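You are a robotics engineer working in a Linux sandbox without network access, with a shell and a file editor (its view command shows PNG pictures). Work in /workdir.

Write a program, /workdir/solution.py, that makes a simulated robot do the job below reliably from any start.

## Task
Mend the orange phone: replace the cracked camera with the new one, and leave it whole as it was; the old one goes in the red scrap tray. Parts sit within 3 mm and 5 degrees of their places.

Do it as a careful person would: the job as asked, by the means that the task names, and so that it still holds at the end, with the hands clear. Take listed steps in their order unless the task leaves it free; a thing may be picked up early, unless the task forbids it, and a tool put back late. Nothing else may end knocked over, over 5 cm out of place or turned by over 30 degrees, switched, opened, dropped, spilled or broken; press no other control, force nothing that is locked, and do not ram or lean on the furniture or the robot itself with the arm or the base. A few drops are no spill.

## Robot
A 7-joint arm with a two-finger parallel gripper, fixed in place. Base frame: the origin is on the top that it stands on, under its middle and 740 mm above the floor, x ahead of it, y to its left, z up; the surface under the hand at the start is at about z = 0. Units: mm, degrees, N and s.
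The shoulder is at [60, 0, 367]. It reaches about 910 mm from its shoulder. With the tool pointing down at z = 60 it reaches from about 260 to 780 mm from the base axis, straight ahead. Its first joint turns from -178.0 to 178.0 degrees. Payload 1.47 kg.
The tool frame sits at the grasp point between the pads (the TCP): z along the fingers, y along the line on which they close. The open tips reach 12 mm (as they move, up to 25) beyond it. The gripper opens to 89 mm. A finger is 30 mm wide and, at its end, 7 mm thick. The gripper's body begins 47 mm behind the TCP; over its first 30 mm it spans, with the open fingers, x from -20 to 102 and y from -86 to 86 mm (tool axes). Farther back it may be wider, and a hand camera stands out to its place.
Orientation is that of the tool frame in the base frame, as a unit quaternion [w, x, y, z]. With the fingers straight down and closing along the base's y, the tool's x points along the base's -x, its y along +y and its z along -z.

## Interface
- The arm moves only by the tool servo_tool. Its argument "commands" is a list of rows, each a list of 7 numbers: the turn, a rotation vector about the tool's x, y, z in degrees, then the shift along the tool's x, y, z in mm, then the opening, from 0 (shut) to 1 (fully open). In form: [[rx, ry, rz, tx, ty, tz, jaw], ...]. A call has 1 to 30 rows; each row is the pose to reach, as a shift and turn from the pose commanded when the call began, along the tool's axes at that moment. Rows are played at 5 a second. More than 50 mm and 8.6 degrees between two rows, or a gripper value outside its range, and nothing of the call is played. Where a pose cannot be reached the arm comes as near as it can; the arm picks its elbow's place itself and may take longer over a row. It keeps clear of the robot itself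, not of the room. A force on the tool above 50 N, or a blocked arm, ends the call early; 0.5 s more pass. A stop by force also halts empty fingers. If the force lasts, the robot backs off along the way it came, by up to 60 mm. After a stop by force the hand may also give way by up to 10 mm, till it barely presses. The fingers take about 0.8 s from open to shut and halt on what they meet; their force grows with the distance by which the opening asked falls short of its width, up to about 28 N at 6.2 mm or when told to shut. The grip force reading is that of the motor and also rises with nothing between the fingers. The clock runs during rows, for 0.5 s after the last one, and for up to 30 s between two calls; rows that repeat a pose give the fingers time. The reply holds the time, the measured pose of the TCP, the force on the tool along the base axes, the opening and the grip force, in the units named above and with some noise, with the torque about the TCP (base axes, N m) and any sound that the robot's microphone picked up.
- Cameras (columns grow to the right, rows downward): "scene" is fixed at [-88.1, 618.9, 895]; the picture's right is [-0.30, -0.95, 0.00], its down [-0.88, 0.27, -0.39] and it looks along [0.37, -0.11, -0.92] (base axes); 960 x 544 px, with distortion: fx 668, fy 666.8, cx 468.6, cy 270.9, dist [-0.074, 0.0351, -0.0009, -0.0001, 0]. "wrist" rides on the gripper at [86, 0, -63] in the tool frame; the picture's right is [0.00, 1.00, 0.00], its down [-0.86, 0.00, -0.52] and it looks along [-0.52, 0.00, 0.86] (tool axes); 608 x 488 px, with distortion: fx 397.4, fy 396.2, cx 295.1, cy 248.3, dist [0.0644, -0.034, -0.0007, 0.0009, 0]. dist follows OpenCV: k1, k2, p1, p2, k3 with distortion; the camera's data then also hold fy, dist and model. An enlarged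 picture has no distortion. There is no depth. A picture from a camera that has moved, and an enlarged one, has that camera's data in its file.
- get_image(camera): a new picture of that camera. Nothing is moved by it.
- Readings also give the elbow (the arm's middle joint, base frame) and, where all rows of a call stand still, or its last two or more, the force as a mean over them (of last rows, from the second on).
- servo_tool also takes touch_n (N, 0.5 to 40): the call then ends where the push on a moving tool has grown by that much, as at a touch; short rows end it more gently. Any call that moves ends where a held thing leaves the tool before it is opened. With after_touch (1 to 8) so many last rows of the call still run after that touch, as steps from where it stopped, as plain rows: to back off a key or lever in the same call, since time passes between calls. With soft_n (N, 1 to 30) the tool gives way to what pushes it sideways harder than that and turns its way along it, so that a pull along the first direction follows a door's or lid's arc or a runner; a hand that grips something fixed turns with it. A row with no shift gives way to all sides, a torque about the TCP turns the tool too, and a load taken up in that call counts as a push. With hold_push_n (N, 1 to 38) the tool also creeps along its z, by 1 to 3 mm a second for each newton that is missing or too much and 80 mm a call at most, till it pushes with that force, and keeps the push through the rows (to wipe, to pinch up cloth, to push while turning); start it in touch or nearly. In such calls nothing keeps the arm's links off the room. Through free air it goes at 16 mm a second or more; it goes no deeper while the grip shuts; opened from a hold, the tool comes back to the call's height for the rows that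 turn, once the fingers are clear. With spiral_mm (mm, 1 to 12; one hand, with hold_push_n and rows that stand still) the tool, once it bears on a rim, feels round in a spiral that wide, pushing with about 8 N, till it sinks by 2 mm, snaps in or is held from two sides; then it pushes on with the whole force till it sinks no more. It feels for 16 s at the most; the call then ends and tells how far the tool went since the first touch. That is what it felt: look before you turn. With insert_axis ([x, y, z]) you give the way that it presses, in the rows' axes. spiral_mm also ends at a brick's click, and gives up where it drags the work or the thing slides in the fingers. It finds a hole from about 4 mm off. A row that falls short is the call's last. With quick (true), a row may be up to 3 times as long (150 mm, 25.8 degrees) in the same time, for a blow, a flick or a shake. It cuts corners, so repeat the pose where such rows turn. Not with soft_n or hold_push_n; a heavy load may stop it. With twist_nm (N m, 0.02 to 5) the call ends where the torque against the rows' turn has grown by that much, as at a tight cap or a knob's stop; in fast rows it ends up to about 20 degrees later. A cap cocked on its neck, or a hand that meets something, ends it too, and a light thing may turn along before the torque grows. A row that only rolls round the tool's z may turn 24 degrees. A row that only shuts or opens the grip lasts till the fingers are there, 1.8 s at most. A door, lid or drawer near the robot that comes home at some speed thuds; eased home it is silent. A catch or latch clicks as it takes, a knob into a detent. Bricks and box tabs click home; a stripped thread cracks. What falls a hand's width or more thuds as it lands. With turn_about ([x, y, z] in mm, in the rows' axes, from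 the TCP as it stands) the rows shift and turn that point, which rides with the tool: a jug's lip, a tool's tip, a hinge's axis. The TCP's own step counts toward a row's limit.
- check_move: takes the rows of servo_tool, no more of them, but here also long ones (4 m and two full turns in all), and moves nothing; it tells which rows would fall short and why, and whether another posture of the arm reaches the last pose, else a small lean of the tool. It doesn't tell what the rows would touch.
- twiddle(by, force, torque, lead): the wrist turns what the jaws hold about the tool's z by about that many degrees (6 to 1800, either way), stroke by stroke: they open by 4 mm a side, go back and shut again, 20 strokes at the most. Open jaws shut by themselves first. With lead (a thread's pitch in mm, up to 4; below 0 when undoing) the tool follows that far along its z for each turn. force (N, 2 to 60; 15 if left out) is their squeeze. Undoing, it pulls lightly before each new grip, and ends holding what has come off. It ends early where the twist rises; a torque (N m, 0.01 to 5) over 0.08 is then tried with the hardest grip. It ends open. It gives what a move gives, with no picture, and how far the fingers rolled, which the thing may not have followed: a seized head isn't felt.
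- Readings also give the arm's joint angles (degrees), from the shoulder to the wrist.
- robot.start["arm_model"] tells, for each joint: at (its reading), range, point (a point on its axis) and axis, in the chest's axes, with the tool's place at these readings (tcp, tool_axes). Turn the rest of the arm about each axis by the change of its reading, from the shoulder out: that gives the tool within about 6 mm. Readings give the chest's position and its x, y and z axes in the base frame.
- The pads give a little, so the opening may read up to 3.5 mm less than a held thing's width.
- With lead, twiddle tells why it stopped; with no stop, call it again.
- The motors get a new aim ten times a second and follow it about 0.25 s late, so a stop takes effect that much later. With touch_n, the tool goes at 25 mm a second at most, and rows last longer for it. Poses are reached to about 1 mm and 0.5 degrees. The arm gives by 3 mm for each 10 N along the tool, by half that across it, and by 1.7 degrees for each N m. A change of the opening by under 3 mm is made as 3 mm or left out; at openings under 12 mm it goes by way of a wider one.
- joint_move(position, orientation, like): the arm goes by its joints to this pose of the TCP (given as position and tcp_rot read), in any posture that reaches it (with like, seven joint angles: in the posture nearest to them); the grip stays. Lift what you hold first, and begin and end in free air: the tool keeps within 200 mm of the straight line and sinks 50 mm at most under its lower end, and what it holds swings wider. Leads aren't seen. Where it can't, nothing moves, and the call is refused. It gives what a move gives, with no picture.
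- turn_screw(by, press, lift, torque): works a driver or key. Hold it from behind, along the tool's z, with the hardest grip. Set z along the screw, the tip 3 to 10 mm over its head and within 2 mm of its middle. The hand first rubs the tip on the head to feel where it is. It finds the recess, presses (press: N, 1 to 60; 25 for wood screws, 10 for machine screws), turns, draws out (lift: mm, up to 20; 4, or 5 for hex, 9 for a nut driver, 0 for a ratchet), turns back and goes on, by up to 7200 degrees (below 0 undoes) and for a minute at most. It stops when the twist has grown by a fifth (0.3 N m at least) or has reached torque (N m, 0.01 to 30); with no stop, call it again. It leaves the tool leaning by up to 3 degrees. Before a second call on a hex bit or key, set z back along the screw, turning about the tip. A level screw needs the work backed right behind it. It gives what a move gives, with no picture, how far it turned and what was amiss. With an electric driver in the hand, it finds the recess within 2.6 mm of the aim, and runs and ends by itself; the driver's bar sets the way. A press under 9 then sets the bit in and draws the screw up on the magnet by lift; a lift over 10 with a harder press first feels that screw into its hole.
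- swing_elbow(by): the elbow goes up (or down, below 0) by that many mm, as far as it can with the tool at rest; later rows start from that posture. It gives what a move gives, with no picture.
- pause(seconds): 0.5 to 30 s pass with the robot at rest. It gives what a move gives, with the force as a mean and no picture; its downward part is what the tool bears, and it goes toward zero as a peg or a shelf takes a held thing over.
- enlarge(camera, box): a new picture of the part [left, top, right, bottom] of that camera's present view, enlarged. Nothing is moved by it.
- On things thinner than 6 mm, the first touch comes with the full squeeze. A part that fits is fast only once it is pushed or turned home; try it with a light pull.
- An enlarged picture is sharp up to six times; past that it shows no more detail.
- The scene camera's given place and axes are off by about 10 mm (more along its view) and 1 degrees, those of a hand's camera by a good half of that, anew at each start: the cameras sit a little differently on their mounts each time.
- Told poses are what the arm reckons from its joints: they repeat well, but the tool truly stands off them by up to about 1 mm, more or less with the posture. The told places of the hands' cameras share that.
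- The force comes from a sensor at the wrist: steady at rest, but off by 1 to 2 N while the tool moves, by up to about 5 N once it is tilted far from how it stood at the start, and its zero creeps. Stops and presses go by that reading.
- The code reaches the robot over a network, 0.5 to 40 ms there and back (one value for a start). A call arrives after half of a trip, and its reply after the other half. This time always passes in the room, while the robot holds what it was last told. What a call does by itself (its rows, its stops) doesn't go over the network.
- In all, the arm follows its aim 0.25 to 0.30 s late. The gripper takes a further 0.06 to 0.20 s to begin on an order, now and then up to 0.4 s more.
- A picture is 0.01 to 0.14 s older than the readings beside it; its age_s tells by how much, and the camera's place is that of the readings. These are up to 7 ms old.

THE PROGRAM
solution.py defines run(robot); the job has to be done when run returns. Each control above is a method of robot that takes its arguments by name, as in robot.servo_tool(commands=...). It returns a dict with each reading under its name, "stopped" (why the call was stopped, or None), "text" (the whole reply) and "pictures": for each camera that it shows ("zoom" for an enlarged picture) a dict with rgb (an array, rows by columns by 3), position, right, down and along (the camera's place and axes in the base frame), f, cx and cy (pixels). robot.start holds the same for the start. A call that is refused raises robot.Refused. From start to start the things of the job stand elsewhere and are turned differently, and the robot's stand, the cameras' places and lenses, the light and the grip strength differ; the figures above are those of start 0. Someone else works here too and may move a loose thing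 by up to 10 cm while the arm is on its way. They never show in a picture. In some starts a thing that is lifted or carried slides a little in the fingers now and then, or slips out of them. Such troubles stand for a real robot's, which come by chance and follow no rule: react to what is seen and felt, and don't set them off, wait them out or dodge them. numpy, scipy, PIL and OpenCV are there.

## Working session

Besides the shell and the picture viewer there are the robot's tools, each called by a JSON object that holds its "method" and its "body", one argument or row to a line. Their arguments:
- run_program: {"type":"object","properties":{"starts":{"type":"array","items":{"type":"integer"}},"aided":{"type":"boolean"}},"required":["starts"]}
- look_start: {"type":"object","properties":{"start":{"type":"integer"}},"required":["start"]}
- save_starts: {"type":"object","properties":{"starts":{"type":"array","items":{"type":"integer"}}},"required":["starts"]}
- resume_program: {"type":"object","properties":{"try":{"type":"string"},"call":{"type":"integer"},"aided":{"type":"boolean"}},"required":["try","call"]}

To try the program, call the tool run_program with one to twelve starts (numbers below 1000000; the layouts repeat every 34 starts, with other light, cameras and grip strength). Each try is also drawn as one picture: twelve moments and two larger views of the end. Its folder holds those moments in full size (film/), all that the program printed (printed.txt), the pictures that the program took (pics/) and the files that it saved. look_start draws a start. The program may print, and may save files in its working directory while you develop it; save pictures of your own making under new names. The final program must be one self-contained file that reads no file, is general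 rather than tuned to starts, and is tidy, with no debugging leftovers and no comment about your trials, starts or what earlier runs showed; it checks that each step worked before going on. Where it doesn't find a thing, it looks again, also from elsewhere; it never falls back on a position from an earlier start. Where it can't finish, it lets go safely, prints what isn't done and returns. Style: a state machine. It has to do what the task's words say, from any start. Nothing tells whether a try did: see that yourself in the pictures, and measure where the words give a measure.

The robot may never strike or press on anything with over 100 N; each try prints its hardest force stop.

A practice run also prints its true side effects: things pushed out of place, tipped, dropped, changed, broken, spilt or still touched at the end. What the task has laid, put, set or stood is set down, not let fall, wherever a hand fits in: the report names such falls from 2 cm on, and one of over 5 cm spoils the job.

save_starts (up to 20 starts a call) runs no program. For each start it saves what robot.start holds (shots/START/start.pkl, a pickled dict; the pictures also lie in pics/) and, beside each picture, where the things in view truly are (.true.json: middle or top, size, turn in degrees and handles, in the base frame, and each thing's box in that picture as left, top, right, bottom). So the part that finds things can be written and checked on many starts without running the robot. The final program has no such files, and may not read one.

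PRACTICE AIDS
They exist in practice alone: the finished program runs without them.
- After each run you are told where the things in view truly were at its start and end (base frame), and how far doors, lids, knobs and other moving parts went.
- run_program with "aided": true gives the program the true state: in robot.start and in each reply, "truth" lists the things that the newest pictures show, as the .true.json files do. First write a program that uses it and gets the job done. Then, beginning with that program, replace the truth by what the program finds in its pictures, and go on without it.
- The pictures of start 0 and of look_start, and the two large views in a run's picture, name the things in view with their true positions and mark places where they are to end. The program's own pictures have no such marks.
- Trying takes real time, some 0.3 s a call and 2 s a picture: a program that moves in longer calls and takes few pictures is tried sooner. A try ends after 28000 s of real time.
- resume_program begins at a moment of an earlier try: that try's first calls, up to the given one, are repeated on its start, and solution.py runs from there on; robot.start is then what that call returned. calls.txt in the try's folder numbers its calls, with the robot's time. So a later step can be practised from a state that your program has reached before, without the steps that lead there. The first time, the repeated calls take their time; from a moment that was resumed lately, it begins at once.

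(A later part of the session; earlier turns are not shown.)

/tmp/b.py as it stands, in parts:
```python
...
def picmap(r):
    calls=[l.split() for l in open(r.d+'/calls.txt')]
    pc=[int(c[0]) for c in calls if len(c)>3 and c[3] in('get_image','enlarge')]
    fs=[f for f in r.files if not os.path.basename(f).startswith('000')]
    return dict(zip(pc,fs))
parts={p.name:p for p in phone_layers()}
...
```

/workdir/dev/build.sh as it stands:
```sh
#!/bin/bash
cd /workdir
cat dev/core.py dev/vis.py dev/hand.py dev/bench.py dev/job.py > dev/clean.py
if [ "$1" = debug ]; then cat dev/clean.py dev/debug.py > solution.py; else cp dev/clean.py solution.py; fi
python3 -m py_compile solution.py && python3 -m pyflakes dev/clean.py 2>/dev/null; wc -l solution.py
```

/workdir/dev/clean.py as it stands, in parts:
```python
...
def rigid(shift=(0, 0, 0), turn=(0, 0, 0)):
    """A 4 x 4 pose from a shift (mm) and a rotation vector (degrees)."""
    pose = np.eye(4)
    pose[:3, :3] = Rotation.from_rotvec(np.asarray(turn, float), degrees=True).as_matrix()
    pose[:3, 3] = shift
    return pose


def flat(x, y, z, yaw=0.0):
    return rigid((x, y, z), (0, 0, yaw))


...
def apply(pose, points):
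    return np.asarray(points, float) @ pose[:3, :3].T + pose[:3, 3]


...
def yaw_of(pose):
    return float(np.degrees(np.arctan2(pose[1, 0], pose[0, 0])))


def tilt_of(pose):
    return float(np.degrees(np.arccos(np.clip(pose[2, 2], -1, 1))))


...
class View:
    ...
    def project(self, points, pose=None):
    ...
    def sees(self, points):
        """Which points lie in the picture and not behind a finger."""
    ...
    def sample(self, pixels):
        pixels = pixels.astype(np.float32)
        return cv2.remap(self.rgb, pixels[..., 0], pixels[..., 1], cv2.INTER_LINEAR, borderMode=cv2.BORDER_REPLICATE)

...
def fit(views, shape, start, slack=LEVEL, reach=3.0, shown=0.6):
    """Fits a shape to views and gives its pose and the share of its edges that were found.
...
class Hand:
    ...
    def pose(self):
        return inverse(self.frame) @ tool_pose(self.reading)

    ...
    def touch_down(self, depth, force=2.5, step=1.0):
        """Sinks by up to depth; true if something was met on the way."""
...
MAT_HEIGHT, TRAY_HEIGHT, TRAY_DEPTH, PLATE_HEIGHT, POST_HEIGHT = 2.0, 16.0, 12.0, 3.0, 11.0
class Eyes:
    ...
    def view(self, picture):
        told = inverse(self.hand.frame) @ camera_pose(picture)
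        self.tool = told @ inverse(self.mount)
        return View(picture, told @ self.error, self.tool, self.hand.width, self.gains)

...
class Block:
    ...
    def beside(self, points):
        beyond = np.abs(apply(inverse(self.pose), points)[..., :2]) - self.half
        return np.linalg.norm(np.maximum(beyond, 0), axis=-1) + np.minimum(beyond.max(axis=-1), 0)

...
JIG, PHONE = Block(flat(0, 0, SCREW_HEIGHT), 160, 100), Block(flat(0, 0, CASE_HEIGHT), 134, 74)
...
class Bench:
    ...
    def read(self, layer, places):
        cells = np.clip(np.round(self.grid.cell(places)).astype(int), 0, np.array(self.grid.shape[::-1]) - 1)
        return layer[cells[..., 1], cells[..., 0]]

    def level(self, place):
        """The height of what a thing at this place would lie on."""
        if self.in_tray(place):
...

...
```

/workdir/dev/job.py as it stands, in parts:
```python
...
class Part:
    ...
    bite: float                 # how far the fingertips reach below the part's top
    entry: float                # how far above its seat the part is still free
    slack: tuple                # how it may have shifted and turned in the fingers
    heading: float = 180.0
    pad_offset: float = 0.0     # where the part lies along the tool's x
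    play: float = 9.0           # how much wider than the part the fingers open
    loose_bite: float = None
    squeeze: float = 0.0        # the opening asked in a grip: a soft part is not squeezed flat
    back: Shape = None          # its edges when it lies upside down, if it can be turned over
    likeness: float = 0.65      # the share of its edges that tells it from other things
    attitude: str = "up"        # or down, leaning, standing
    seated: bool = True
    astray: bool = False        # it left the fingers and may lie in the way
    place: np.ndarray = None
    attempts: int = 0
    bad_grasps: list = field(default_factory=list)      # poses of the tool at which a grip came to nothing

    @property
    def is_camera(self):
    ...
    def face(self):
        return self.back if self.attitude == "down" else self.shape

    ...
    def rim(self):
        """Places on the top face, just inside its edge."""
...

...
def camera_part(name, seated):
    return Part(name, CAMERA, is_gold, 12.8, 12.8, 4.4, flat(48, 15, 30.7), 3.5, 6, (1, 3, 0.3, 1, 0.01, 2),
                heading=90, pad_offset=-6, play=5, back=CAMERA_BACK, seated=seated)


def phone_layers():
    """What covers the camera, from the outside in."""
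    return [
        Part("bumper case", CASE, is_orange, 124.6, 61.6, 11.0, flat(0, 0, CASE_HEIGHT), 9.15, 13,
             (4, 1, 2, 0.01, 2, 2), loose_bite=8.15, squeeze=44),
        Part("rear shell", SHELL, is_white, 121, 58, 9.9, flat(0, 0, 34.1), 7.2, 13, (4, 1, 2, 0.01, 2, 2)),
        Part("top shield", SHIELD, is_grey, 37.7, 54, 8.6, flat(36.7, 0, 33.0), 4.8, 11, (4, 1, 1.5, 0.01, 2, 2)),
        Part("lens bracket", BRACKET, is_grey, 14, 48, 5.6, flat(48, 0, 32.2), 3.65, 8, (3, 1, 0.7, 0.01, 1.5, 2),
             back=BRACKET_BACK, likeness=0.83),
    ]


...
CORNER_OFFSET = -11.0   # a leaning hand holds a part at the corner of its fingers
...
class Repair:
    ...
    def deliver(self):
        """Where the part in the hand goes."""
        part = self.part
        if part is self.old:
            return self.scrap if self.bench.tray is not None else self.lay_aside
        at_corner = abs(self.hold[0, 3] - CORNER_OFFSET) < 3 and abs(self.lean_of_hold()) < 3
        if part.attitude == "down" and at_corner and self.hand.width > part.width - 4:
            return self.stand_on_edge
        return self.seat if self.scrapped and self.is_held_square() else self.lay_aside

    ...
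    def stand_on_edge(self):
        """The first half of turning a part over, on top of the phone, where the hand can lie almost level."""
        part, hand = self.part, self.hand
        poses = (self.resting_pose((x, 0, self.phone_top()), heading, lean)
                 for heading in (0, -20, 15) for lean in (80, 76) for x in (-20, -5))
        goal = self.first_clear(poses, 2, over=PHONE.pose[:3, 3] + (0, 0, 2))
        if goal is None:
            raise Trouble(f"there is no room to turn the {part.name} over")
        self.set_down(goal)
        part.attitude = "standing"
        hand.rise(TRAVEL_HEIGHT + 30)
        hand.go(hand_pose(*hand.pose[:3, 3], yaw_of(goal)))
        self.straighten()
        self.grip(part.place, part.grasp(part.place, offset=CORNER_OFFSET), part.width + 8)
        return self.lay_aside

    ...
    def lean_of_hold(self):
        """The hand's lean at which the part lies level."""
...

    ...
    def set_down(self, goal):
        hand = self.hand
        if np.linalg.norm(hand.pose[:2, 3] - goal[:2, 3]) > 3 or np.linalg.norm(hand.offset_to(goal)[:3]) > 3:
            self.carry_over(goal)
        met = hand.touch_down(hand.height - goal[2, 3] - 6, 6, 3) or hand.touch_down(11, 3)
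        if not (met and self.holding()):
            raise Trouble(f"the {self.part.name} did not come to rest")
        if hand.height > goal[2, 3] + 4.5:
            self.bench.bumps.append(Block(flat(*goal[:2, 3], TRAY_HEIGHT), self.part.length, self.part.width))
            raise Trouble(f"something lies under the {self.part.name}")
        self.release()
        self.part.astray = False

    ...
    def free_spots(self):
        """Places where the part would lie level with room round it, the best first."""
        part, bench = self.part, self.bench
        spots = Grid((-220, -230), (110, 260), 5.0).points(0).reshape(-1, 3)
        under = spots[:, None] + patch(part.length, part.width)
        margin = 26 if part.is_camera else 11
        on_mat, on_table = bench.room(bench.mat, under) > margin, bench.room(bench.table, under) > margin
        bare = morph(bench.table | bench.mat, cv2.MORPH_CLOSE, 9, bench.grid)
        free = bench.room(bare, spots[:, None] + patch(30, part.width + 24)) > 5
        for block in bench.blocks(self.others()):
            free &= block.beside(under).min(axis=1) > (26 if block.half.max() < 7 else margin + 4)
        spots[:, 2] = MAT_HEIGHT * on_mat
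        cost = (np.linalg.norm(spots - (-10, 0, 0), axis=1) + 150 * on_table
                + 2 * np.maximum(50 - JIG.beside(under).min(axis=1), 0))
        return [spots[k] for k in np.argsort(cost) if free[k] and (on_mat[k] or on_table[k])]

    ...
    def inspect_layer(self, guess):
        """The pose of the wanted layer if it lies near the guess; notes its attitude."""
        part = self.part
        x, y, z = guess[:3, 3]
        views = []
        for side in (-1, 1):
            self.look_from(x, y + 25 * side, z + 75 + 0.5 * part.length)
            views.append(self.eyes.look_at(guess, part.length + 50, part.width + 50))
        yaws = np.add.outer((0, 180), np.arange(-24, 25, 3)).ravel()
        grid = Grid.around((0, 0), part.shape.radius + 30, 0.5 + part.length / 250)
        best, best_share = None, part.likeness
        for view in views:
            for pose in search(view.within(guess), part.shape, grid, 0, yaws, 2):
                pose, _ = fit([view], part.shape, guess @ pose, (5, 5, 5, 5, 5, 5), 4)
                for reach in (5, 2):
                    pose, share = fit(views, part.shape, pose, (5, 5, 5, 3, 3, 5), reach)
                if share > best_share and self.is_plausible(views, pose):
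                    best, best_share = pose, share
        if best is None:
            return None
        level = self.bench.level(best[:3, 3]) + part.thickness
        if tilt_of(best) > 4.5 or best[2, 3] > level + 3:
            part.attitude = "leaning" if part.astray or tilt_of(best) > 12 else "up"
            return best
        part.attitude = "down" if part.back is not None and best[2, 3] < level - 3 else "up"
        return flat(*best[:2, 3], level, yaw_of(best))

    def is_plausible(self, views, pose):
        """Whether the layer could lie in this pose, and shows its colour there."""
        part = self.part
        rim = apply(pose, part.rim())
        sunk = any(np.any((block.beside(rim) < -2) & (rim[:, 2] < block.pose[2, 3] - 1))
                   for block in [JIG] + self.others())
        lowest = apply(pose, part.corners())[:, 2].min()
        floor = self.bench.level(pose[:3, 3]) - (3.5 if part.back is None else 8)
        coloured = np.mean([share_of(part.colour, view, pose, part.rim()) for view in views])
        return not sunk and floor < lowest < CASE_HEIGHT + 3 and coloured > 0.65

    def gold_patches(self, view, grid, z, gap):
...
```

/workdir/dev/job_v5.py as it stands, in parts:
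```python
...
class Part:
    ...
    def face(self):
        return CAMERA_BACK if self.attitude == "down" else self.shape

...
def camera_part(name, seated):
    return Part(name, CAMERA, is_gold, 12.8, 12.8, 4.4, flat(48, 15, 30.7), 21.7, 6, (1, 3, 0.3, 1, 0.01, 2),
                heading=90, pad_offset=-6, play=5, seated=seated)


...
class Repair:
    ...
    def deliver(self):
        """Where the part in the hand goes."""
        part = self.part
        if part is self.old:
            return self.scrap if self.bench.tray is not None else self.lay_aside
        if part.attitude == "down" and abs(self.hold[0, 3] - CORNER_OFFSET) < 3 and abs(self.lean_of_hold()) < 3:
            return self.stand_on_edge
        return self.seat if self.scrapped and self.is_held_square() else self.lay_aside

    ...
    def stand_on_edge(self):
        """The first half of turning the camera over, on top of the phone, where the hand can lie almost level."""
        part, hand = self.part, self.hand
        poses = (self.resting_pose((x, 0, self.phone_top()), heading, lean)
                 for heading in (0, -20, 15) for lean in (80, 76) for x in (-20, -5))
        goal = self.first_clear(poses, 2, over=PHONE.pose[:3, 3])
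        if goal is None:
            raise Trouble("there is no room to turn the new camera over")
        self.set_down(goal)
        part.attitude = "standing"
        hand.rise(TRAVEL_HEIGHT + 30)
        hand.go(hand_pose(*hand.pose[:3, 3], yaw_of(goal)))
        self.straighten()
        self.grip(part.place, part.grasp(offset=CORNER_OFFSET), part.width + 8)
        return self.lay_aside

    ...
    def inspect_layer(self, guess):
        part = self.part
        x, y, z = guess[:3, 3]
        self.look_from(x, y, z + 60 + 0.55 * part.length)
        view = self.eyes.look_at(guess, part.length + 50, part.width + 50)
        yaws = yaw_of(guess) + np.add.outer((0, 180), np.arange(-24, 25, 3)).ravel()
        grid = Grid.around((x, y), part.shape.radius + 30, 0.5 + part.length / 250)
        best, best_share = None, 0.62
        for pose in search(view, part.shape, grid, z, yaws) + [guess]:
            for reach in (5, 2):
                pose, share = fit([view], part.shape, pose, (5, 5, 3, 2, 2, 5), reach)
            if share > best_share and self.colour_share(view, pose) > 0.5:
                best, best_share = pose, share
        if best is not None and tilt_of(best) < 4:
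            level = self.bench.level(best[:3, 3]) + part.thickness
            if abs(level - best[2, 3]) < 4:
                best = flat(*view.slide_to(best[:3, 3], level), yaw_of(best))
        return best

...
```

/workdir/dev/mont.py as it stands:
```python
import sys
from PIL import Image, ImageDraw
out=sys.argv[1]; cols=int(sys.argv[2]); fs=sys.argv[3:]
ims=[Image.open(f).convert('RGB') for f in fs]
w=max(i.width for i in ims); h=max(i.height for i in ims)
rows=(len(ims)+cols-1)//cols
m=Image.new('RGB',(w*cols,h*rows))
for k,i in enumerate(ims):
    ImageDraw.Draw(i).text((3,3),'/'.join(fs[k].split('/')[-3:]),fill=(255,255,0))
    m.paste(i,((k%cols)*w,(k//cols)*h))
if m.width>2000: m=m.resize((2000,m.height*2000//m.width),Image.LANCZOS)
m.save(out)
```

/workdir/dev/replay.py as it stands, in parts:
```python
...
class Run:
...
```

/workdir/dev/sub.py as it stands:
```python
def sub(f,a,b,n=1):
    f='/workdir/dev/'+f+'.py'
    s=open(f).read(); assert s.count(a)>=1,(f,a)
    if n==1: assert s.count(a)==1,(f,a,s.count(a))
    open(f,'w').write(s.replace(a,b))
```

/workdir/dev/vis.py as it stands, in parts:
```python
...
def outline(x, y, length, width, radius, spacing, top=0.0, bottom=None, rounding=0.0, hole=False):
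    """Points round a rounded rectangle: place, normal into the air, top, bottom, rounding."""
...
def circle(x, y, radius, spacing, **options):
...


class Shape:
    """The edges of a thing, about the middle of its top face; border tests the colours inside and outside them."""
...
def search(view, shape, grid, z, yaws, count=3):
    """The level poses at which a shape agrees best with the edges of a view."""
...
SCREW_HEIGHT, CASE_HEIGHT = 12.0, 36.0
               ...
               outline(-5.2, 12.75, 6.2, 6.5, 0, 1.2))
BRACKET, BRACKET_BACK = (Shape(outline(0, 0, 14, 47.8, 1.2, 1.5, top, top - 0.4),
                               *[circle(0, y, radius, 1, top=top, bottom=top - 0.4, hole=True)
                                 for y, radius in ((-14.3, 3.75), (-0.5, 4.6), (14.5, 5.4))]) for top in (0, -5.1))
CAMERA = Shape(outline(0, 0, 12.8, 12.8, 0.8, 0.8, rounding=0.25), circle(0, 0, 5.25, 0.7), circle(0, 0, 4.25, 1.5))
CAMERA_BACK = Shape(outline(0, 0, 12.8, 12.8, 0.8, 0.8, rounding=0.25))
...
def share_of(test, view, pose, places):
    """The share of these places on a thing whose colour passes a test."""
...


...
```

View /tmp/m1.png

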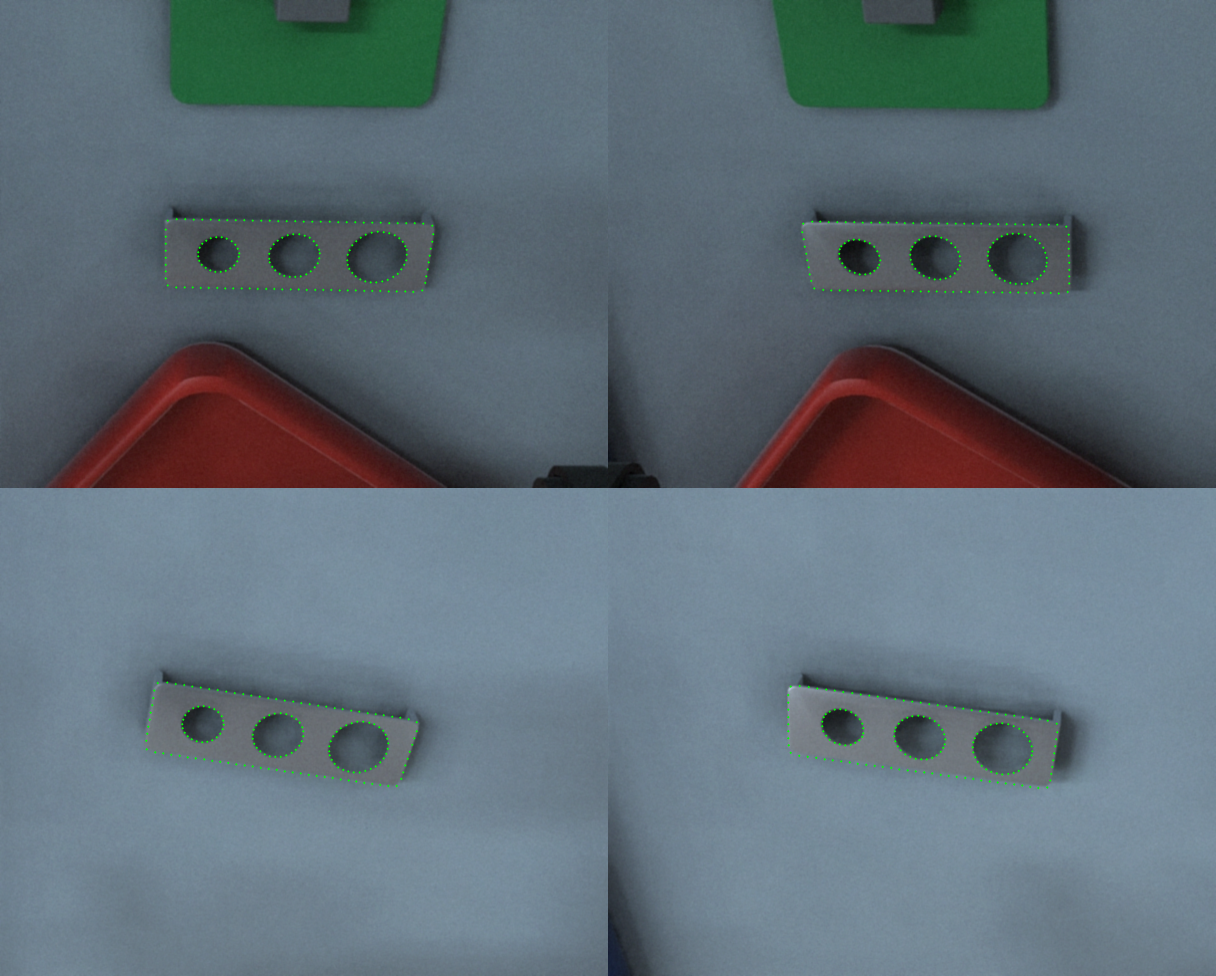

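```bash
cd /workdir/dev; python3 - <<'EOF'
from sub import sub
sub('vis', """BRACKET, BRACKET_BACK = (Shape(outline(0, 0, 14, 47.8, 1.2, 1.5, top, top - 0.4),
                               *[circle(0, y, radius, 1, top=top, bottom=top - 0.4, hole=True)
                                 for y, radius in ((-14.3, 3.75), (-0.5, 4.6), (14.5, 5.4))]) for top in (0, -5.1))
""", """BRACKET = Shape(outline(0, 0, 14, 47.8, 1.2, 1.5, bottom=-0.4),
                *[circle(0, y, radius, 1, bottom=-0.4, hole=True)
                  for y, radius in ((-14.3, 3.75), (-0.5, 4.6), (14.5, 5.4))])
""")
sub('job', """    back: Shape = None          # its edges when it lies upside down, if it can be turned over
    likeness: float = 0.65      # the share of its edges that tells it from other things
""", """    likeness: float = 0.62      # the share of its edges that tells it from the phone's own parts and from labels
""")
sub('job', """return self.back if self.attitude == "down" else self.shape""", """return CAMERA_BACK if self.attitude == "down" else self.shape""")
sub('job', "play=5, back=CAMERA_BACK, seated=seated)", "play=5, seated=seated)")
sub('job', "back=BRACKET_BACK, likeness=0.83),", "likeness=0.85),")
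sub('job', """        at_corner = abs(self.hold[0, 3] - CORNER_OFFSET) < 3 and abs(self.lean_of_hold()) < 3
        if part.attitude == "down" and at_corner and self.hand.width > part.width - 4:
            return self.stand_on_edge
""","""        if part.attitude == "down" and abs(self.hold[0, 3] - CORNER_OFFSET) < 3 and abs(self.lean_of_hold()) < 3:
            return self.stand_on_edge
""")
sub('job', '''"""The first half of turning a part over,''', '''"""The first half of turning the camera over,''')
sub('job', "best, best_share = None, part.likeness\n", "best, best_share = None, 0.62\n")
sub('job', "if share > best_share and self.is_plausible(views, pose):", "if share > best_share and self.is_plausible(views, pose, share):")
sub('job', """        if tilt_of(best) > 4.5 or best[2, 3] > level + 3:
            part.attitude = "leaning" if part.astray or tilt_of(best) > 12 else "up"
            return best
        part.attitude = "down" if part.back is not None and best[2, 3] < level - 3 else "up"
        return flat(*best[:2, 3], level, yaw_of(best))
""", """        lies_flat = tilt_of(best) < 4.5 and abs(level - best[2, 3]) < 3
        part.attitude = "leaning" if tilt_of(best) > 12 or part.astray and not lies_flat else "up"
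        return flat(*best[:2, 3], level, yaw_of(best)) if lies_flat else best
""")
sub('job', "def is_plausible(self, views, pose):", "def is_plausible(self, views, pose, share):")
sub('job', """        floor = self.bench.level(pose[:3, 3]) - (3.5 if part.back is None else 8)
        coloured = np.mean([share_of(part.colour, view, pose, part.rim()) for view in views])
        return not sunk and floor < lowest < CASE_HEIGHT + 3 and coloured > 0.65
""", """        level = self.bench.level(pose[:3, 3])
        mistaken = share < part.likeness and (level > MAT_HEIGHT or PHONE.beside(pose[:3, 3]) < 0)
        coloured = np.mean([share_of(part.colour, view, pose, part.rim()) for view in views])
        return level - 3.5 < lowest < CASE_HEIGHT + 3 and coloured > 0.65 and not (sunk or mistaken)
""")
sub('job', "+ 150 * on_table", "+ 400 * on_table")
sub('job', "or hand.touch_down(11, 3)", "or hand.touch_down(18, 3)")
EOF
cd ..; f() { grep -v "jig \[\|survey\|^recover" runs/060_start$1/log.txt | awk -v a=$2 -v b=$3 '{n=0; if (match($0,/(call|#|refit|grip|inspect_layer|inspect_camera|release|!!) +[0-9]+/)) {s=substr($0,RSTART,RLENGTH); gsub(/[^0-9]/,"",s); n=s+0; last=n} else n=last; if (n>=a && n<=b) print}' | cut -c1-190 | sed 's/  */ /g'; }; declare -f f > dev/logf.sh; echo 48; f 48 195 350; echo 39; f 39 305 335; echo 45; f 45 400 425; echo 51; f 51 490 510
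```

```text
48
 refit 195 [47.9 0. 32.1 0. -0. 0. ] share 0.95 moved [-0.4 0.1 -0.1 -0. 0. -0.2] truth [49.2 0. 30.2] top 33.0 yaw -0.1 tilt 0
 # 196 {} [48.3 -0.4 66.2] F [-0.1 -0.2 0.4] w 47.9 pop 
lay_aside lens bracket call 196 t 273.1
!! 200 forced drop of lens bracket at [ 52.2 -17.9] -> truth [ 58.3 -40.3 16.2] top 32.0 yaw -32.1 tilt 34
 release 203 [ 55.9 -29.2 32.6 0. 0. 0.1]
fetch lens bracket call 211 t 292.3
 inspect_layer 217 [ 55.9 -29.2 32.6 0. 0. 0.1] -> [48.7 0.3 30.1 1.7 3.4 -0.5] truth [ 58.4 -40.2 16. ] top 32.0 yaw -32.1 tilt 34
pick_up lens bracket call 217 t 297.2
 # 227 {} [ 49.3 -10.3 56.7] F [-4.3 -2.5 7.5] w 7.9 pop stopped in row 1: the force on the tool passed its limit at 67 N (the readings are from after the stop)
 # 229 {} [ 50.1 -10.9 57. ] F [-0.2 0. 1.2] w 0.0 stopped in row 2: the held thing left the tool
!! 230 the fingers missed the lens bracket
 release 233 [48.6 0.3 30.1 0. 0. -0.4]
fetch lens bracket call 241 t 329.2
 inspect_layer 247 [48.6 0.3 30.1 0. 0. -0.4] -> None truth [ 59.7 -41.6 16. ] top 32.0 yaw -28.1 tilt 33
 inspect_layer 259 [ 58.8 -42.7 17.6 32. 7. -23.1] -> [ 59.3 -43.3 16.8 31.5 7.4 -23.4] truth [ 59.7 -41.9 15.8] top 32.0 yaw -28.0 tilt 33
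pick_up lens bracket call 259 t 351.9
 # 267 {'touch_n': 3} [ 61. -53.6 37.8] F [-0.5 -0.1 1.1] w 60.7 stopped in row 3: touch
!! 267 a finger met something beside the lens bracket
fetch lens bracket call 276 t 376.5
 inspect_layer 282 [ 59.3 -43.3 16.8 31.5 7.4 -23.4] -> [ 59.4 -43.1 17. 30.9 7.8 -23.9] truth [ 60. -41.6 16. ] top 32.0 yaw -28.0 tilt 33
pick_up lens bracket call 282 t 381.4
!! 307 the fingers missed the lens bracket
 release 310 [ 59.4 -41.6 17.6 0. 0. -21.1]
fetch lens bracket call 318 t 420.1
 inspect_layer 324 [ 59.4 -41.6 17.6 0. 0. -21.1] -> [ 59.3 -43.2 17.1 31.1 7.6 -23.6] truth [ 59.7 -41.7 16.1] top 32.0 yaw -28.0 tilt 33
pick_up lens bracket call 324 t 425.0
!! 349 the fingers missed the lens bracket
39
fetch cracked camera call 313 t 409.6
 inspect_camera 319 [-45.5 12.8 37.7] -> [-34.2 13.4 35.7 0. 0. -0. ] leaning truth [-34.1 12.6 34.4] top 39.0 yaw 0.2 tilt 9
pick_up cracked camera call 319 t 414.5
 # 328 {'touch_n': 3} [-34. 19.5 58.7] F [-0.2 0.2 0.6] w 22.2 stopped in row 3: touch
!! 331 the fingers missed the cracked camera
 release 334 [-34.2 13.4 35.7 0. 0. -0. ]
45
 release 400 [ 85.2 -185.5 6.4 0. 0. 11.6]
fetch new camera call 410 t 549.6
 inspect_camera 416 [ 85.2 -185.5 6.4] -> [ 84.5 -183.3 6.4 0. 0. 0.4] up truth [ 84.6 -183.3 3.8] top 7.0 yaw 179.9 tilt 0
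pick_up new camera call 416 t 555.1
 refit 420 [ 84.5 -183.3 6.4 0. 0. 0.4] share 0.00 moved [-0. 0. 0. 0. 0. -0.] truth [ 107.1 -242.7 3.8] top 7.0 yaw 178.9 tilt 0
!! 420 the new camera is not where it was
51
fetch new camera call 498 t 695.1
 inspect_camera 504 [-134.8 67.2 4.4] -> [-135.1 65.6 4.4 0. 0. 0.1] down 
pick_up new camera call 504 t 700.2
 refit 508 [-131.2 61.7 4.4 -0. -0. 0.4] share 0.06 moved [ 3.8 -4. -0. -0. -0. 0.2] truth [-113.6 115.5 1.3] top 5.0 yaw -176.0 tilt 180
!! 508 the new camera is not where it was
```

```bash
cd /workdir/dev; python3 - <<'EOF'
from sub import sub
sub('vis', """BRACKET = Shape(outline(0, 0, 14, 47.8, 1.2, 1.5, bottom=-0.4),
                *[circle(0, y, radius, 1, bottom=-0.4, hole=True)
                  for y, radius in ((-14.3, 3.75), (-0.5, 4.6), (14.5, 5.4))])
""", """BRACKET_HOLES = ((-14.3, 3.75), (-0.5, 4.6), (14.5, 5.4))
BRACKET = Shape(outline(0, 0, 14, 47.8, 1.2, 1.5, bottom=-0.4),
                *[circle(0, y, radius, 1, bottom=-0.4, hole=True) for y, radius in BRACKET_HOLES])
BRACKET_METAL = np.array([(x, y, 0) for x, y in product(np.linspace(-6, 6, 9), np.linspace(-22, 22, 25))
                          if all(np.hypot(x, y - middle) > radius + 1 for middle, radius in BRACKET_HOLES)])
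""")
sub('vis', """def patch(length,""", '''def mottling(view, pose, places):
    """How much the shade differs between these places on a thing, beyond an even fall of the light."""
    places = places[view.sees(apply(pose, places))]
    if len(places) < 10:
        return 1.0
    shade = np.log(view.sample(view.project(apply(pose, places))[None])[0].mean(axis=1) + 10)
    terms = np.column_stack([places[:, :2], np.ones(len(places))])
    return float(np.percentile(np.abs(shade - terms @ np.linalg.lstsq(terms, shade, rcond=None)[0]), 80))


def patch(length,''')
sub('job', """    likeness: float = 0.62      # the share of its edges that tells it from the phone's own parts and from labels
""", """    blank: np.ndarray = None    # places on it of one shade, which tell it from things with a like outline
""")
sub('job', "likeness=0.85),", "blank=BRACKET_METAL),")
sub('job', "self.is_plausible(views, pose, share):", "self.is_plausible(views, pose):")
sub('job', "def is_plausible(self, views, pose, share):", "def is_plausible(self, views, pose):")
sub('job', """        mistaken = share < part.likeness and (level > MAT_HEIGHT or PHONE.beside(pose[:3, 3]) < 0)
""", """        mottled = part.blank is not None and min(mottling(view, pose, part.blank) for view in views) > 0.16
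""")
sub('job', "not (sunk or mistaken)", "not (sunk or mottled)")
EOF
cd ..; dev/build.sh debug; awk 'length>120' dev/clean.py; cat > /tmp/d.py <<'EOF'
exec(open('/tmp/b.py').read().split("for d in (")[0])
for d in ('060_start16','060_start45','060_start48','060_start35','060_start39','059_start48','054_start1','054_start5','054_start8','052_start13'):
    r=Run(d); pm=picmap(r); name=None; res=[]
    for l in open(r.d+'/log.txt'):
        if l.startswith('fetch'): name=l[6:].split(' call')[0]
        m=re.match(r'\s+inspect_layer (\d+) \[(.*?)\] -> \[(.*?)\](.*)',l)
        if m and name=='lens bracket':
            n=int(m[1]); s=np.array(m[3].split(),float); part=parts[name]
            ks=[k for k in pm if k<=n][-2 if d>'055' else -1:]; views=[r.view(pm[k]) for k in ks]
            pose,share=fit(views,part.shape,rigid(s[:3],s[3:]),(5,5,5,3,3,5),3)
            pose,share=fit(views,part.shape,pose,(5,5,5,3,3,5),2)
            res.append(f"{pose[0,3]:.0f},{pose[1,3]:.0f}:{share:.2f}/{min(mottling(v,pose,BRACKET_METAL) for v in views):.2f}")
    print(d,*res)
EOF
python3 /tmp/d.py
```

```text
1800 solution.py
060_start16 63,-107:0.98/0.10 6,125:0.89/0.03 8,58:0.90/0.06 -133,-59:0.26/0.09 88,-207:0.27/0.21 -8,-2:0.93/0.05 75,-205:0.29/0.20 110,-205:0.35/0.17 86,-207:0.36/0.17 84,-236:0.31/0.18
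060_start45 72,-91:0.14/0.18 104,-120:0.00/1.00 82,-74:0.00/1.00 88,-129:0.10/0.04 -126,-74:0.00/0.01 -124,75:0.00/0.01 -125,76:0.00/0.01 -125,75:0.00/0.01 -125,-75:0.00/0.01 -127,-75:0.00/0.01 -124,75:0.55/0.05 -126,81:0.00/0.01 -127,-77:0.54/0.14
060_start48 49,0:0.86/0.49 59,-43:0.97/0.09 59,-43:0.95/0.09 59,-43:0.96/0.09
060_start35 12,80:0.88/0.03 10,156:0.90/0.03 44,67:1.00/0.02 -136,-1:0.84/0.03
060_start39 58,30:0.92/0.03 44,125:0.85/0.03 45,84:0.89/0.03
059_start48 74,-94:0.99/0.03 81,-160:1.00/0.03 80,146:0.63/0.22 80,147:0.64/0.26 79,145:0.64/0.25
054_start1 82,-188:1.00/0.04
054_start5 -59,-201:1.00/0.03
054_start8 110,-180:1.00/0.06
052_start13 74,-192:1.00/0.05
```

{"method": "run_program", "body": {
  "starts": [75,81,85,87,68,69,70,71,72,73,74,76],
  "aided": true
}}

```text
start 75: the program ran to its end; ended at 797 s after 611 calls; force stops 0; side effects: none; picture: runs/061_start75/film.png
truly, at the start (base frame, mm): opened chassis middle [283.0, -594.0, 23.0], turned 135.0 degrees; rear shell middle [283.0, -594.0, 30.0], turned 135.0 degrees; new camera middle [181.0, -719.0, 2.0], turned -11.0 degrees; bumper case middle [283.0, -594.0, 31.0], turned 135.0 degrees; red scrap tray top [392.0, -509.0, 4.0], turned -54.0 degrees; contact plate middle [-69.0, -380.0, 19.0], turned 137.0 degrees; round cell middle [-5.0, -330.0, 35.0], turned -175.0 degrees; round cell middle [-35.0, -301.0, 35.0], turned -75.0 degrees; round cell middle [32.0, -293.0, 35.0], turned 135.0 degrees; round cell middle [-64.0, -271.0, 35.0], turned 25.0 degrees; round cell middle [2.0, -264.0, 35.0], turned -125.0 degrees; charger board middle [-150.0, -298.0, 19.0], turned 133.0 degrees; round cell middle [-28.0, -234.0, 35.0], turned -25.0 degrees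; round cell middle [-94.0, -241.0, 35.0], turned 125.0 degrees; round cell middle [-57.0, -204.0, 35.0], turned 75.0 degrees; repair leaflet middle [78.0, -796.0, 133.0], turned 136.0 degrees
truly, at the end (base frame, mm): opened chassis middle [283.0, -594.0, 23.0], turned 135.0 degrees; rear shell middle [283.0, -594.0, 30.0], turned 135.0 degrees; bumper case middle [283.0, -594.0, 31.0], turned 135.0 degrees; cracked camera middle [384.0, -516.0, 6.0], turned 135.0 degrees; red scrap tray top [392.0, -509.0, 4.0], turned -54.0 degrees; scrap tray middle [392.0, -509.0, 8.0], turned -54.0 degrees; repair leaflet middle [78.0, -796.0, 133.0], turned 136.0 degrees
319 pick_up the lens bracket is not where it was
calls 611 t 797.4 real 692

start 81: the program ran to its end; ended at 788 s after 590 calls; force stops 0; side effects: none; picture: runs/061_start81/film.png
truly, at the start (base frame, mm): rear shell middle [354.0, -594.0, 30.0], turned 135.0 degrees; new camera middle [283.0, -583.0, 7.0], turned 157.0 degrees; bumper case middle [354.0, -594.0, 31.0], turned 135.0 degrees; red scrap tray top [450.0, -500.0, 4.0], turned 123.0 degrees
truly, at the end (base frame, mm): opened chassis middle [354.0, -594.0, 23.0], turned 135.0 degrees; rear shell middle [354.0, -594.0, 30.0], turned 135.0 degrees; bumper case middle [354.0, -594.0, 31.0], turned 135.0 degrees; cracked camera middle [440.0, -504.0, 6.0], turned 135.0 degrees; red scrap tray top [450.0, -501.0, 4.0], turned 123.0 degrees; scrap tray middle [450.0, -501.0, 8.0], turned 123.0 degrees; repair leaflet middle [159.0, -733.0, 133.0], turned 142.0 degrees
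432 pick_up the rear shell is not where it was
calls 590 t 788.2 real 658

start 85: the program ran to its end; ended at 820 s after 618 calls; force stops 0; side effects: none; picture: runs/061_start85/film.png
truly, at the start (base frame, mm): opened chassis middle [523.0, 141.0, 23.0], turned -135.0 degrees; rear shell middle [523.0, 141.0, 30.0], turned -135.0 degrees; new camera middle [533.0, 38.0, 2.0], turned 152.0 degrees; bumper case middle [523.0, 141.0, 31.0], turned -135.0 degrees; red scrap tray top [637.0, 200.0, 4.0], turned 179.0 degrees; scrap tray middle [637.0, 200.0, 8.0], turned 179.0 degrees
truly, at the end (base frame, mm): opened chassis middle [523.0, 141.0, 23.0], turned -135.0 degrees; rear shell middle [523.0, 141.0, 30.0], turned -135.0 degrees; bumper case middle [523.0, 141.0, 31.0], turned -135.0 degrees; cracked camera middle [636.0, 195.0, 6.0], turned -135.0 degrees; red scrap tray top [637.0, 200.0, 4.0], turned 179.0 degrees; scrap tray middle [637.0, 200.0, 8.0], turned 179.0 degrees; repair leaflet middle [676.0, -52.0, 133.0], turned -132.0 degrees
calls 618 t 820.2 real 661

start 87: the program ran to its end; ended at 804 s after 626 calls; force stops 0; side effects: none; picture: runs/061_start87/film.png
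truly, at the start (base frame, mm): opened chassis middle [594.0, 212.0, 23.0], turned -135.0 degrees; rear shell middle [594.0, 212.0, 30.0], turned -135.0 degrees; new camera middle [636.0, 379.0, 2.0], turned -136.0 degrees; bumper case middle [594.0, 212.0, 31.0], turned -135.0 degrees; red scrap tray top [460.0, 279.0, 4.0], turned -146.0 degrees; round cell middle [330.0, -76.0, 35.0], turned -85.0 degrees; round cell middle [300.0, -105.0, 35.0], turned 15.0 degrees; contact plate middle [380.0, -139.0, 19.0], turned -133.0 degrees; round cell middle [293.0, -39.0, 35.0], turned -135.0 degrees; charger board middle [298.0, -221.0, 19.0], turned -137.0 degrees; power bank leaflet middle [370.0, -434.0, 133.0], turned -135.0 degrees
truly, at the end (base frame, mm): opened chassis middle [594.0, 212.0, 23.0], turned -135.0 degrees; rear shell middle [594.0, 212.0, 30.0], turned -135.0 degrees; bumper case middle [594.0, 212.0, 31.0], turned -135.0 degrees; cracked camera middle [461.0, 286.0, 6.0], turned -135.0 degrees; red scrap tray top [461.0, 279.0, 4.0], turned -146.0 degrees; scrap tray middle [461.0, 279.0, 8.0], turned -146.0 degrees; repair leaflet middle [776.0, 26.0, 133.0], turned -130.0 degrees
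512 seat the bumper case was lost on the way
calls 626 t 803.6 real 641

start 68: the program ran to its end; ended at 714 s after 551 calls; force stops 0; side effects: none; picture: runs/061_start68/film.png
truly, at the start (base frame, mm): rear shell middle [220.0, 520.0, 30.0], turned -90.0 degrees; new camera middle [312.0, 568.0, 2.0], turned 46.0 degrees; bumper case middle [220.0, 520.0, 31.0], turned -90.0 degrees; red scrap tray top [275.0, 665.0, 4.0], turned -90.0 degrees; round cell middle [185.0, 130.0, 35.0], turned -90.0 degrees; round cell middle [237.0, 130.0, 35.0], turned -40.0 degrees; round cell middle [185.0, 88.0, 35.0], turned 10.0 degrees; round cell middle [237.0, 88.0, 35.0], turned 60.0 degrees; repair leaflet middle [481.0, 493.0, 133.0], turned -79.0 degrees; contact plate middle [317.0, 120.0, 19.0], turned -88.0 degrees; scrap tray middle [275.0, 665.0, 8.0], turned -90.0 degrees
truly, at the end (base frame, mm): opened chassis middle [220.0, 520.0, 23.0], turned -90.0 degrees; rear shell middle [220.0, 520.0, 30.0], turned -90.0 degrees; bumper case middle [220.0, 520.0, 31.0], turned -90.0 degrees; cracked camera middle [269.0, 651.0, 6.0], turned -90.0 degrees; red scrap tray top [275.0, 665.0, 4.0], turned -90.0 degrees; scrap tray middle [275.0, 665.0, 8.0], turned -90.0 degrees; repair leaflet middle [481.0, 493.0, 133.0], turned -79.0 degrees
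469 pick_up the bumper case is not where it was
calls 551 t 714.4 real 591

start 69: the program ran to its end; ended at 731 s after 552 calls; force stops 0; side effects: none; picture: runs/061_start69/film.png
truly, at the start (base frame, mm): rear shell middle [520.0, -220.0, 30.0], turned -180.0 degrees; new camera middle [495.0, -96.0, 2.0], turned 107.0 degrees; bumper case middle [520.0, -220.0, 31.0], turned -180.0 degrees; red scrap tray top [626.0, -317.0, 4.0], turned -126.0 degrees; scrap tray middle [626.0, -317.0, 8.0], turned -126.0 degrees; repair leaflet middle [453.0, -519.0, 133.0], turned 180.0 degrees; round cell middle [130.0, -185.0, 35.0], turned -180.0 degrees
truly, at the end (base frame, mm): opened chassis middle [520.0, -220.0, 23.0], turned -180.0 degrees; rear shell middle [520.0, -220.0, 30.0], turned 180.0 degrees; bumper case middle [520.0, -220.0, 31.0], turned 179.0 degrees; cracked camera middle [618.0, -312.0, 6.0], turned 180.0 degrees; red scrap tray top [626.0, -317.0, 4.0], turned -126.0 degrees; scrap tray middle [626.0, -317.0, 8.0], turned -126.0 degrees; repair leaflet middle [453.0, -519.0, 133.0], turned 180.0 degrees
calls 552 t 731.0 real 620

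start 70: the program ran to its end; ended at 674 s after 520 calls; force stops 0; side effects: none; picture: runs/061_start70/film.png
truly, at the start (base frame, mm): opened chassis middle [488.0, 106.0, 23.0], turned -135.0 degrees; rear shell middle [488.0, 106.0, 30.0], turned -135.0 degrees; new camera middle [438.0, 228.0, 2.0], turned -2.0 degrees; bumper case middle [488.0, 106.0, 31.0], turned -135.0 degrees; red scrap tray top [629.0, 170.0, 4.0], turned -135.0 degrees; scrap tray middle [629.0, 170.0, 8.0], turned -135.0 degrees
truly, at the end (base frame, mm): opened chassis middle [488.0, 106.0, 23.0], turned -135.0 degrees; rear shell middle [488.0, 106.0, 30.0], turned -136.0 degrees; bumper case middle [488.0, 106.0, 31.0], turned -136.0 degrees; cracked camera middle [624.0, 173.0, 6.0], turned -135.0 degrees; red scrap tray top [629.0, 170.0, 4.0], turned -135.0 degrees; scrap tray middle [629.0, 170.0, 8.0], turned -135.0 degrees; repair leaflet middle [719.0, -24.0, 133.0], turned -135.0 degrees
279 pick_up the lens bracket is not where it was
calls 520 t 673.9 real 582

start 71: the program ran to its end; ended at 633 s after 495 calls; force stops 0; side effects: none; picture: runs/061_start71/film.png
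truly, at the start (base frame, mm): opened chassis middle [488.0, 106.0, 23.0], turned -135.0 degrees; rear shell middle [488.0, 106.0, 30.0], turned -135.0 degrees; new camera middle [436.0, 2.0, 4.0], turned -103.0 degrees; bumper case middle [488.0, 106.0, 31.0], turned -135.0 degrees; red scrap tray top [594.0, 18.0, 4.0], turned -123.0 degrees
truly, at the end (base frame, mm): rear shell middle [488.0, 106.0, 30.0], turned -135.0 degrees; bumper case middle [488.0, 106.0, 31.0], turned -135.0 degrees; cracked camera middle [586.0, 20.0, 6.0], turned -135.0 degrees; red scrap tray top [594.0, 18.0, 4.0], turned -123.0 degrees; scrap tray middle [594.0, 18.0, 8.0], turned -123.0 degrees; repair leaflet middle [685.0, -119.0, 133.0], turned -135.0 degrees
calls 495 t 633.1 real 508

start 72: the program ran to its end; ended at 637 s after 495 calls; force stops 0; side effects: none; picture: runs/061_start72/film.png
truly, at the start (base frame, mm): opened chassis middle [520.0, -220.0, 23.0], turned -180.0 degrees; rear shell middle [520.0, -220.0, 30.0], turned -180.0 degrees; new camera middle [542.0, -55.0, 2.0], turned -163.0 degrees; bumper case middle [520.0, -220.0, 31.0], turned -180.0 degrees; red scrap tray top [638.0, -73.0, 4.0], turned -86.0 degrees; repair leaflet middle [579.0, -487.0, 133.0], turned -180.0 degrees; scrap tray middle [638.0, -73.0, 8.0], turned -86.0 degrees
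truly, at the end (base frame, mm): opened chassis middle [520.0, -220.0, 23.0], turned -180.0 degrees; rear shell middle [520.0, -220.0, 30.0], turned -180.0 degrees; bumper case middle [520.0, -220.0, 31.0], turned -180.0 degrees; cracked camera middle [633.0, -72.0, 6.0], turned -180.0 degrees; red scrap tray top [638.0, -73.0, 4.0], turned -86.0 degrees; scrap tray middle [638.0, -73.0, 8.0], turned -86.0 degrees; repair leaflet middle [579.0, -487.0, 133.0], turned -180.0 degrees
calls 495 t 636.7 real 541

start 73: the program ran to its end; ended at 650 s after 518 calls; force stops 0; side effects: none; picture: runs/061_start73/film.png
truly, at the start (base frame, mm): opened chassis middle [559.0, 177.0, 23.0], turned -135.0 degrees; rear shell middle [559.0, 177.0, 30.0], turned -135.0 degrees; new camera middle [632.0, 242.0, 2.0], turned -48.0 degrees; bumper case middle [559.0, 177.0, 31.0], turned -135.0 degrees; red scrap tray top [463.0, 298.0, 4.0], turned -66.0 degrees; scrap tray middle [463.0, 298.0, 8.0], turned -66.0 degrees; repair leaflet middle [679.0, -106.0, 133.0], turned -134.0 degrees; round cell middle [258.0, -74.0, 35.0], turned -135.0 degrees; round cell middle [295.0, -111.0, 35.0], turned -85.0 degrees; round cell middle [228.0, -104.0, 35.0], turned -35.0 degrees; round cell middle [265.0, -141.0, 35.0], turned 15.0 degrees; contact plate middle [344.0, -175.0, 19.0], turned -133.0 degrees; round cell middle [199.0, -134.0, 35.0], turned 65.0 degrees; round cell middle [235.0, -170.0, 35.0], turned 115.0 degrees
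truly, at the end (base frame, mm): opened chassis middle [559.0, 177.0, 23.0], turned -135.0 degrees; rear shell middle [559.0, 177.0, 30.0], turned -135.0 degrees; bumper case middle [559.0, 177.0, 31.0], turned -135.0 degrees; cracked camera middle [457.0, 295.0, 6.0], turned -135.0 degrees; red scrap tray top [463.0, 298.0, 4.0], turned -66.0 degrees; scrap tray middle [463.0, 298.0, 8.0], turned -66.0 degrees
386 pick_up the rear shell is not where it was
calls 518 t 650.0 real 546

start 74: the program ran to its end; ended at 641 s after 505 calls; force stops 0; side effects: none; picture: runs/061_start74/film.png
truly, at the start (base frame, mm): rear shell middle [520.0, -220.0, 30.0], turned -180.0 degrees; new camera middle [631.0, -77.0, 2.0], turned -33.0 degrees; bumper case middle [520.0, -220.0, 31.0], turned -180.0 degrees; red scrap tray top [666.0, -249.0, 4.0], turned 163.0 degrees; scrap tray middle [666.0, -249.0, 8.0], turned 163.0 degrees; repair leaflet middle [522.0, -484.0, 133.0], turned -179.0 degrees
truly, at the end (base frame, mm): rear shell middle [520.0, -220.0, 30.0], turned 180.0 degrees; bumper case middle [520.0, -220.0, 31.0], turned 180.0 degrees; cracked camera middle [661.0, -256.0, 6.0], turned 180.0 degrees; red scrap tray top [666.0, -249.0, 4.0], turned 163.0 degrees; scrap tray middle [666.0, -249.0, 8.0], turned 163.0 degrees; repair leaflet middle [522.0, -484.0, 133.0], turned -179.0 degrees
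calls 505 t 641.0 real 536

start 76: the program ran to its end; ended at 730 s after 586 calls; force stops 0; side effects: none; picture: runs/061_start76/film.png
truly, at the start (base frame, mm): rear shell middle [559.0, 177.0, 30.0], turned -135.0 degrees; new camera middle [513.0, 311.0, 2.0], turned -56.0 degrees; bumper case middle [559.0, 177.0, 31.0], turned -135.0 degrees; red scrap tray top [465.0, 114.0, 6.0], turned 144.0 degrees; scrap tray middle [465.0, 114.0, 10.0], turned 144.0 degrees; repair leaflet middle [687.0, -36.0, 133.0], turned -129.0 degrees; round cell middle [258.0, -74.0, 35.0], turned -135.0 degrees
truly, at the end (base frame, mm): rear shell middle [559.0, 177.0, 30.0], turned -135.0 degrees; bumper case middle [559.0, 177.0, 31.0], turned -135.0 degrees; cracked camera middle [469.0, 120.0, 8.0], turned -135.0 degrees; red scrap tray top [465.0, 114.0, 6.0], turned 144.0 degrees; scrap tray middle [465.0, 114.0, 10.0], turned 144.0 degrees; repair leaflet middle [687.0, -36.0, 133.0], turned -129.0 degrees; round cell middle [295.0, -111.0, 35.0], turned -85.0 degrees; round cell middle [258.0, -74.0, 35.0], turned -135.0 degrees; contact plate middle [344.0, -175.0, 19.0], turned -133.0 degrees; round cell middle [265.0, -141.0, 35.0], turned 15.0 degrees; round cell middle [228.0, -104.0, 35.0], turned -35.0 degrees; round cell middle [235.0, -170.0, 35.0], turned 115.0 degrees; round cell middle [199.0, -134.0, 35.0], turned 65.0 degrees
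466 seat the bumper case was lost on the way
calls 586 t 729.7 real 618
```

```bash
cd /workdir; cat > dev/summ.py <<'EOF'
import sys,glob,re
for d in sorted(glob.glob(f'/workdir/runs/{sys.argv[1]}_start*')):
    out=[];cur=None
    for l in open(d+'/log.txt'):
        if l.startswith(('seat','pull_off','press_from')):
            w=l.split(' call')[0].split(); out.append(' '+{'seat':'+','pull_off':'-','press_from_above':'P'}[w[0]]+w[-1][:4])
        elif l.startswith('     #'):
            m=re.search(r"hold_push_n': (\d+)",l)
            if ' snap' in l: out.append(f"S{m[1] if m else ''}")
            if ' pop' in l: out.append('p')
            if 'spiral' in l: out.append('@')
        elif l.startswith('!!'): out.append('!')
    print(d.split('start')[1],''.join(out))
EOF
python3 dev/summ.py 061; sed -i 's/060_start$1/$1/' dev/logf.sh; . dev/logf.sh; f 061_start87 490 560; f 061_start76 450 500
```

```text
68  -casep -shelp -shiep -bracp -camep +came@S14 +bracS14 +shieS14 +shelS20! +case@S26
69  -casep -shel -shiep -bracp -camep +cameS26p PcameS14 +bracS8 +shie@S20 +shel +shel@S26 +case@S32
70  -casep -shelp -shiep -bracp -camep +cameS14! +bracS14 +shieS26 +shel@S26 +case@S26
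71  -casep -shelp -shiep -bracp -camep +cameS6@ +bracS8 +shieS20 +shelS32 +case@S20
72  -casep -shelp -shiep -bracp -camep +cameS14 +bracS8 +shieS20 +shelS26 +case@S26
73  -casep -shelp -shiep -bracp -camep +cameS14 +bracS14 +shieS14! +shelS26 +case@S20
74  -casep -shelp -shiep -bracp -camep +cameS6@ +bracS14 +shieS26 +shelS26 +case@S32
75  -casep -shelp -shiep -bracp -camep +cameS14! +bracS14 +shie@ PshieS20 +shel@S32 +case@@S26
76  -casep -shelp -shiep -bracp -camep +came@S14 +bracS14 +shieS26 +shelS26 +case! +case@S32
81  -casep -shelp -shiep -bracp -camep +cameS14 +bracS14 +shieS14! +shelS26 +case@@S32
85  -casep -shelp -shiep -bracp -camep +came@S20 +bracS8 +shieS20 +shelS26 +case@@S32
87  -casep -shelp -shiep -bracp -camep +cameS32p PcameS14 +bracS14 +shieS20 +shelS26 +case! +caseS26
 inspect_layer 493 [ -10.8 -130.1 13. 0. 0. 0.1] -> [ -9.6 -129.4 13. 0. 0. 0.1] truth [ -11.3 -129.5 7.7] top 13.0 yaw -0.1 tilt 0
pick_up bumper case call 493 t 641.6
 refit 497 [ -10.4 -129.7 12.9 0. -0. 0.1] share 0.66 moved [-0.8 -0.2 -0.1 0. -0. -0. ] truth [ -11.3 -129.5 7.7] top 13.0 yaw -0.1 tilt 0
 grip 507 tool [ -10. -129.5 26.2] head -180 w 44.9 hold [ 0.4 -0.2 13.3]
seat bumper case call 509 t 659.0
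!! 512 the bumper case was lost on the way
 release 516 [-8.3 -0.6 45.2 0. 0. -0. ]
fetch bumper case call 524 t 680.1
 inspect_layer 530 [-8.3 -0.6 45.2 0. 0. -0. ] -> [ -9.1 -12.5 44. 11.7 -5.5 0.2] truth [ -9. -11.3 38.7] top 57.0 yaw 0.9 tilt 13
pick_up bumper case call 530 t 684.6
 grip 542 tool [ -8.5 -14.7 55.9] head -179 w 61.6 hold [ 0.6 -0.2 12.2]
lay_aside bumper case call 543 t 701.4
 # 547 {'touch_n': 3} [ -7.1 -130. 25.8] F [ 0.2 -0.4 0.2] w 61.6 stopped in row 7: touch
 release 549 [ -8.9 -130.3 13. 0. 0. -0.2]
fetch bumper case call 558 t 725.8
 refit 451 [ 18.2 -204.6 13.1 -0. -0. 0. ] share 0.64 moved [-1.1 0.1 0.1 -0. -0. 0. ] truth [ 17.9 -204.3 8.2] top 13.0 yaw 0.1 tilt 0
 grip 461 tool [ 18.2 -204.2 26.2] head -180 w 45.2 hold [-0.1 -0.4 13.1]
seat bumper case call 463 t 570.1
!! 466 the bumper case was lost on the way
 release 470 [-7.8 -0.2 45.1 0. 0. -0.4]
fetch bumper case call 479 t 592.4
 inspect_layer 485 [-7.8 -0.2 45.1 0. 0. -0.4] -> [ -8.1 -10.3 44.6 11.1 -5.1 -0.4] truth [-7.8 -9.1 39.2] top 57.0 yaw 0.1 tilt 13
pick_up bumper case call 485 t 596.9
 grip 496 tool [ -7.2 -12.1 57.7] head -180 w 61.6 hold [ 1. -0.8 13.1]
lay_aside bumper case call 497 t 611.8
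```

```bash
cd /workdir; cat > dev/picof.py <<'EOF'
import sys,glob,os
def pics(run):
    d=f'/workdir/runs/{run}'
    calls=[l.split() for l in open(d+'/calls.txt')]
    pc=[int(c[0]) for c in calls if len(c)>3 and c[3] in('get_image','enlarge')]
    fs=sorted([f for f in glob.glob(d+'/pics/*.png') if not os.path.basename(f).startswith('000')],key=lambda f:int(os.path.basename(f).split('_')[0]))
    return dict(zip(pc,fs))
if __name__=='__main__':
    p=pics(sys.argv[1]); print(*[f for k,f in p.items() if int(sys.argv[2])<=k<=int(sys.argv[3])])
EOF
sed -n 505,516p runs/061_start87/calls.txt; python3 dev/mont.py /tmp/m.png 3 $(python3 dev/picof.py 061_start87 505 513) $(python3 dev/picof.py 061_start76 459 467)
```

```text
505 656.3 s servo_tool
506 657.2 s servo_tool
507 657.3 s get_image
508 659.0 s servo_tool
509 659.1 s get_image
510 663.0 s servo_tool
511 665.4 s servo_tool
512 665.4 s get_image
513 666.6 s servo_tool
514 666.6 s get_image
515 668.2 s servo_tool
516 670.0 s servo_tool
```

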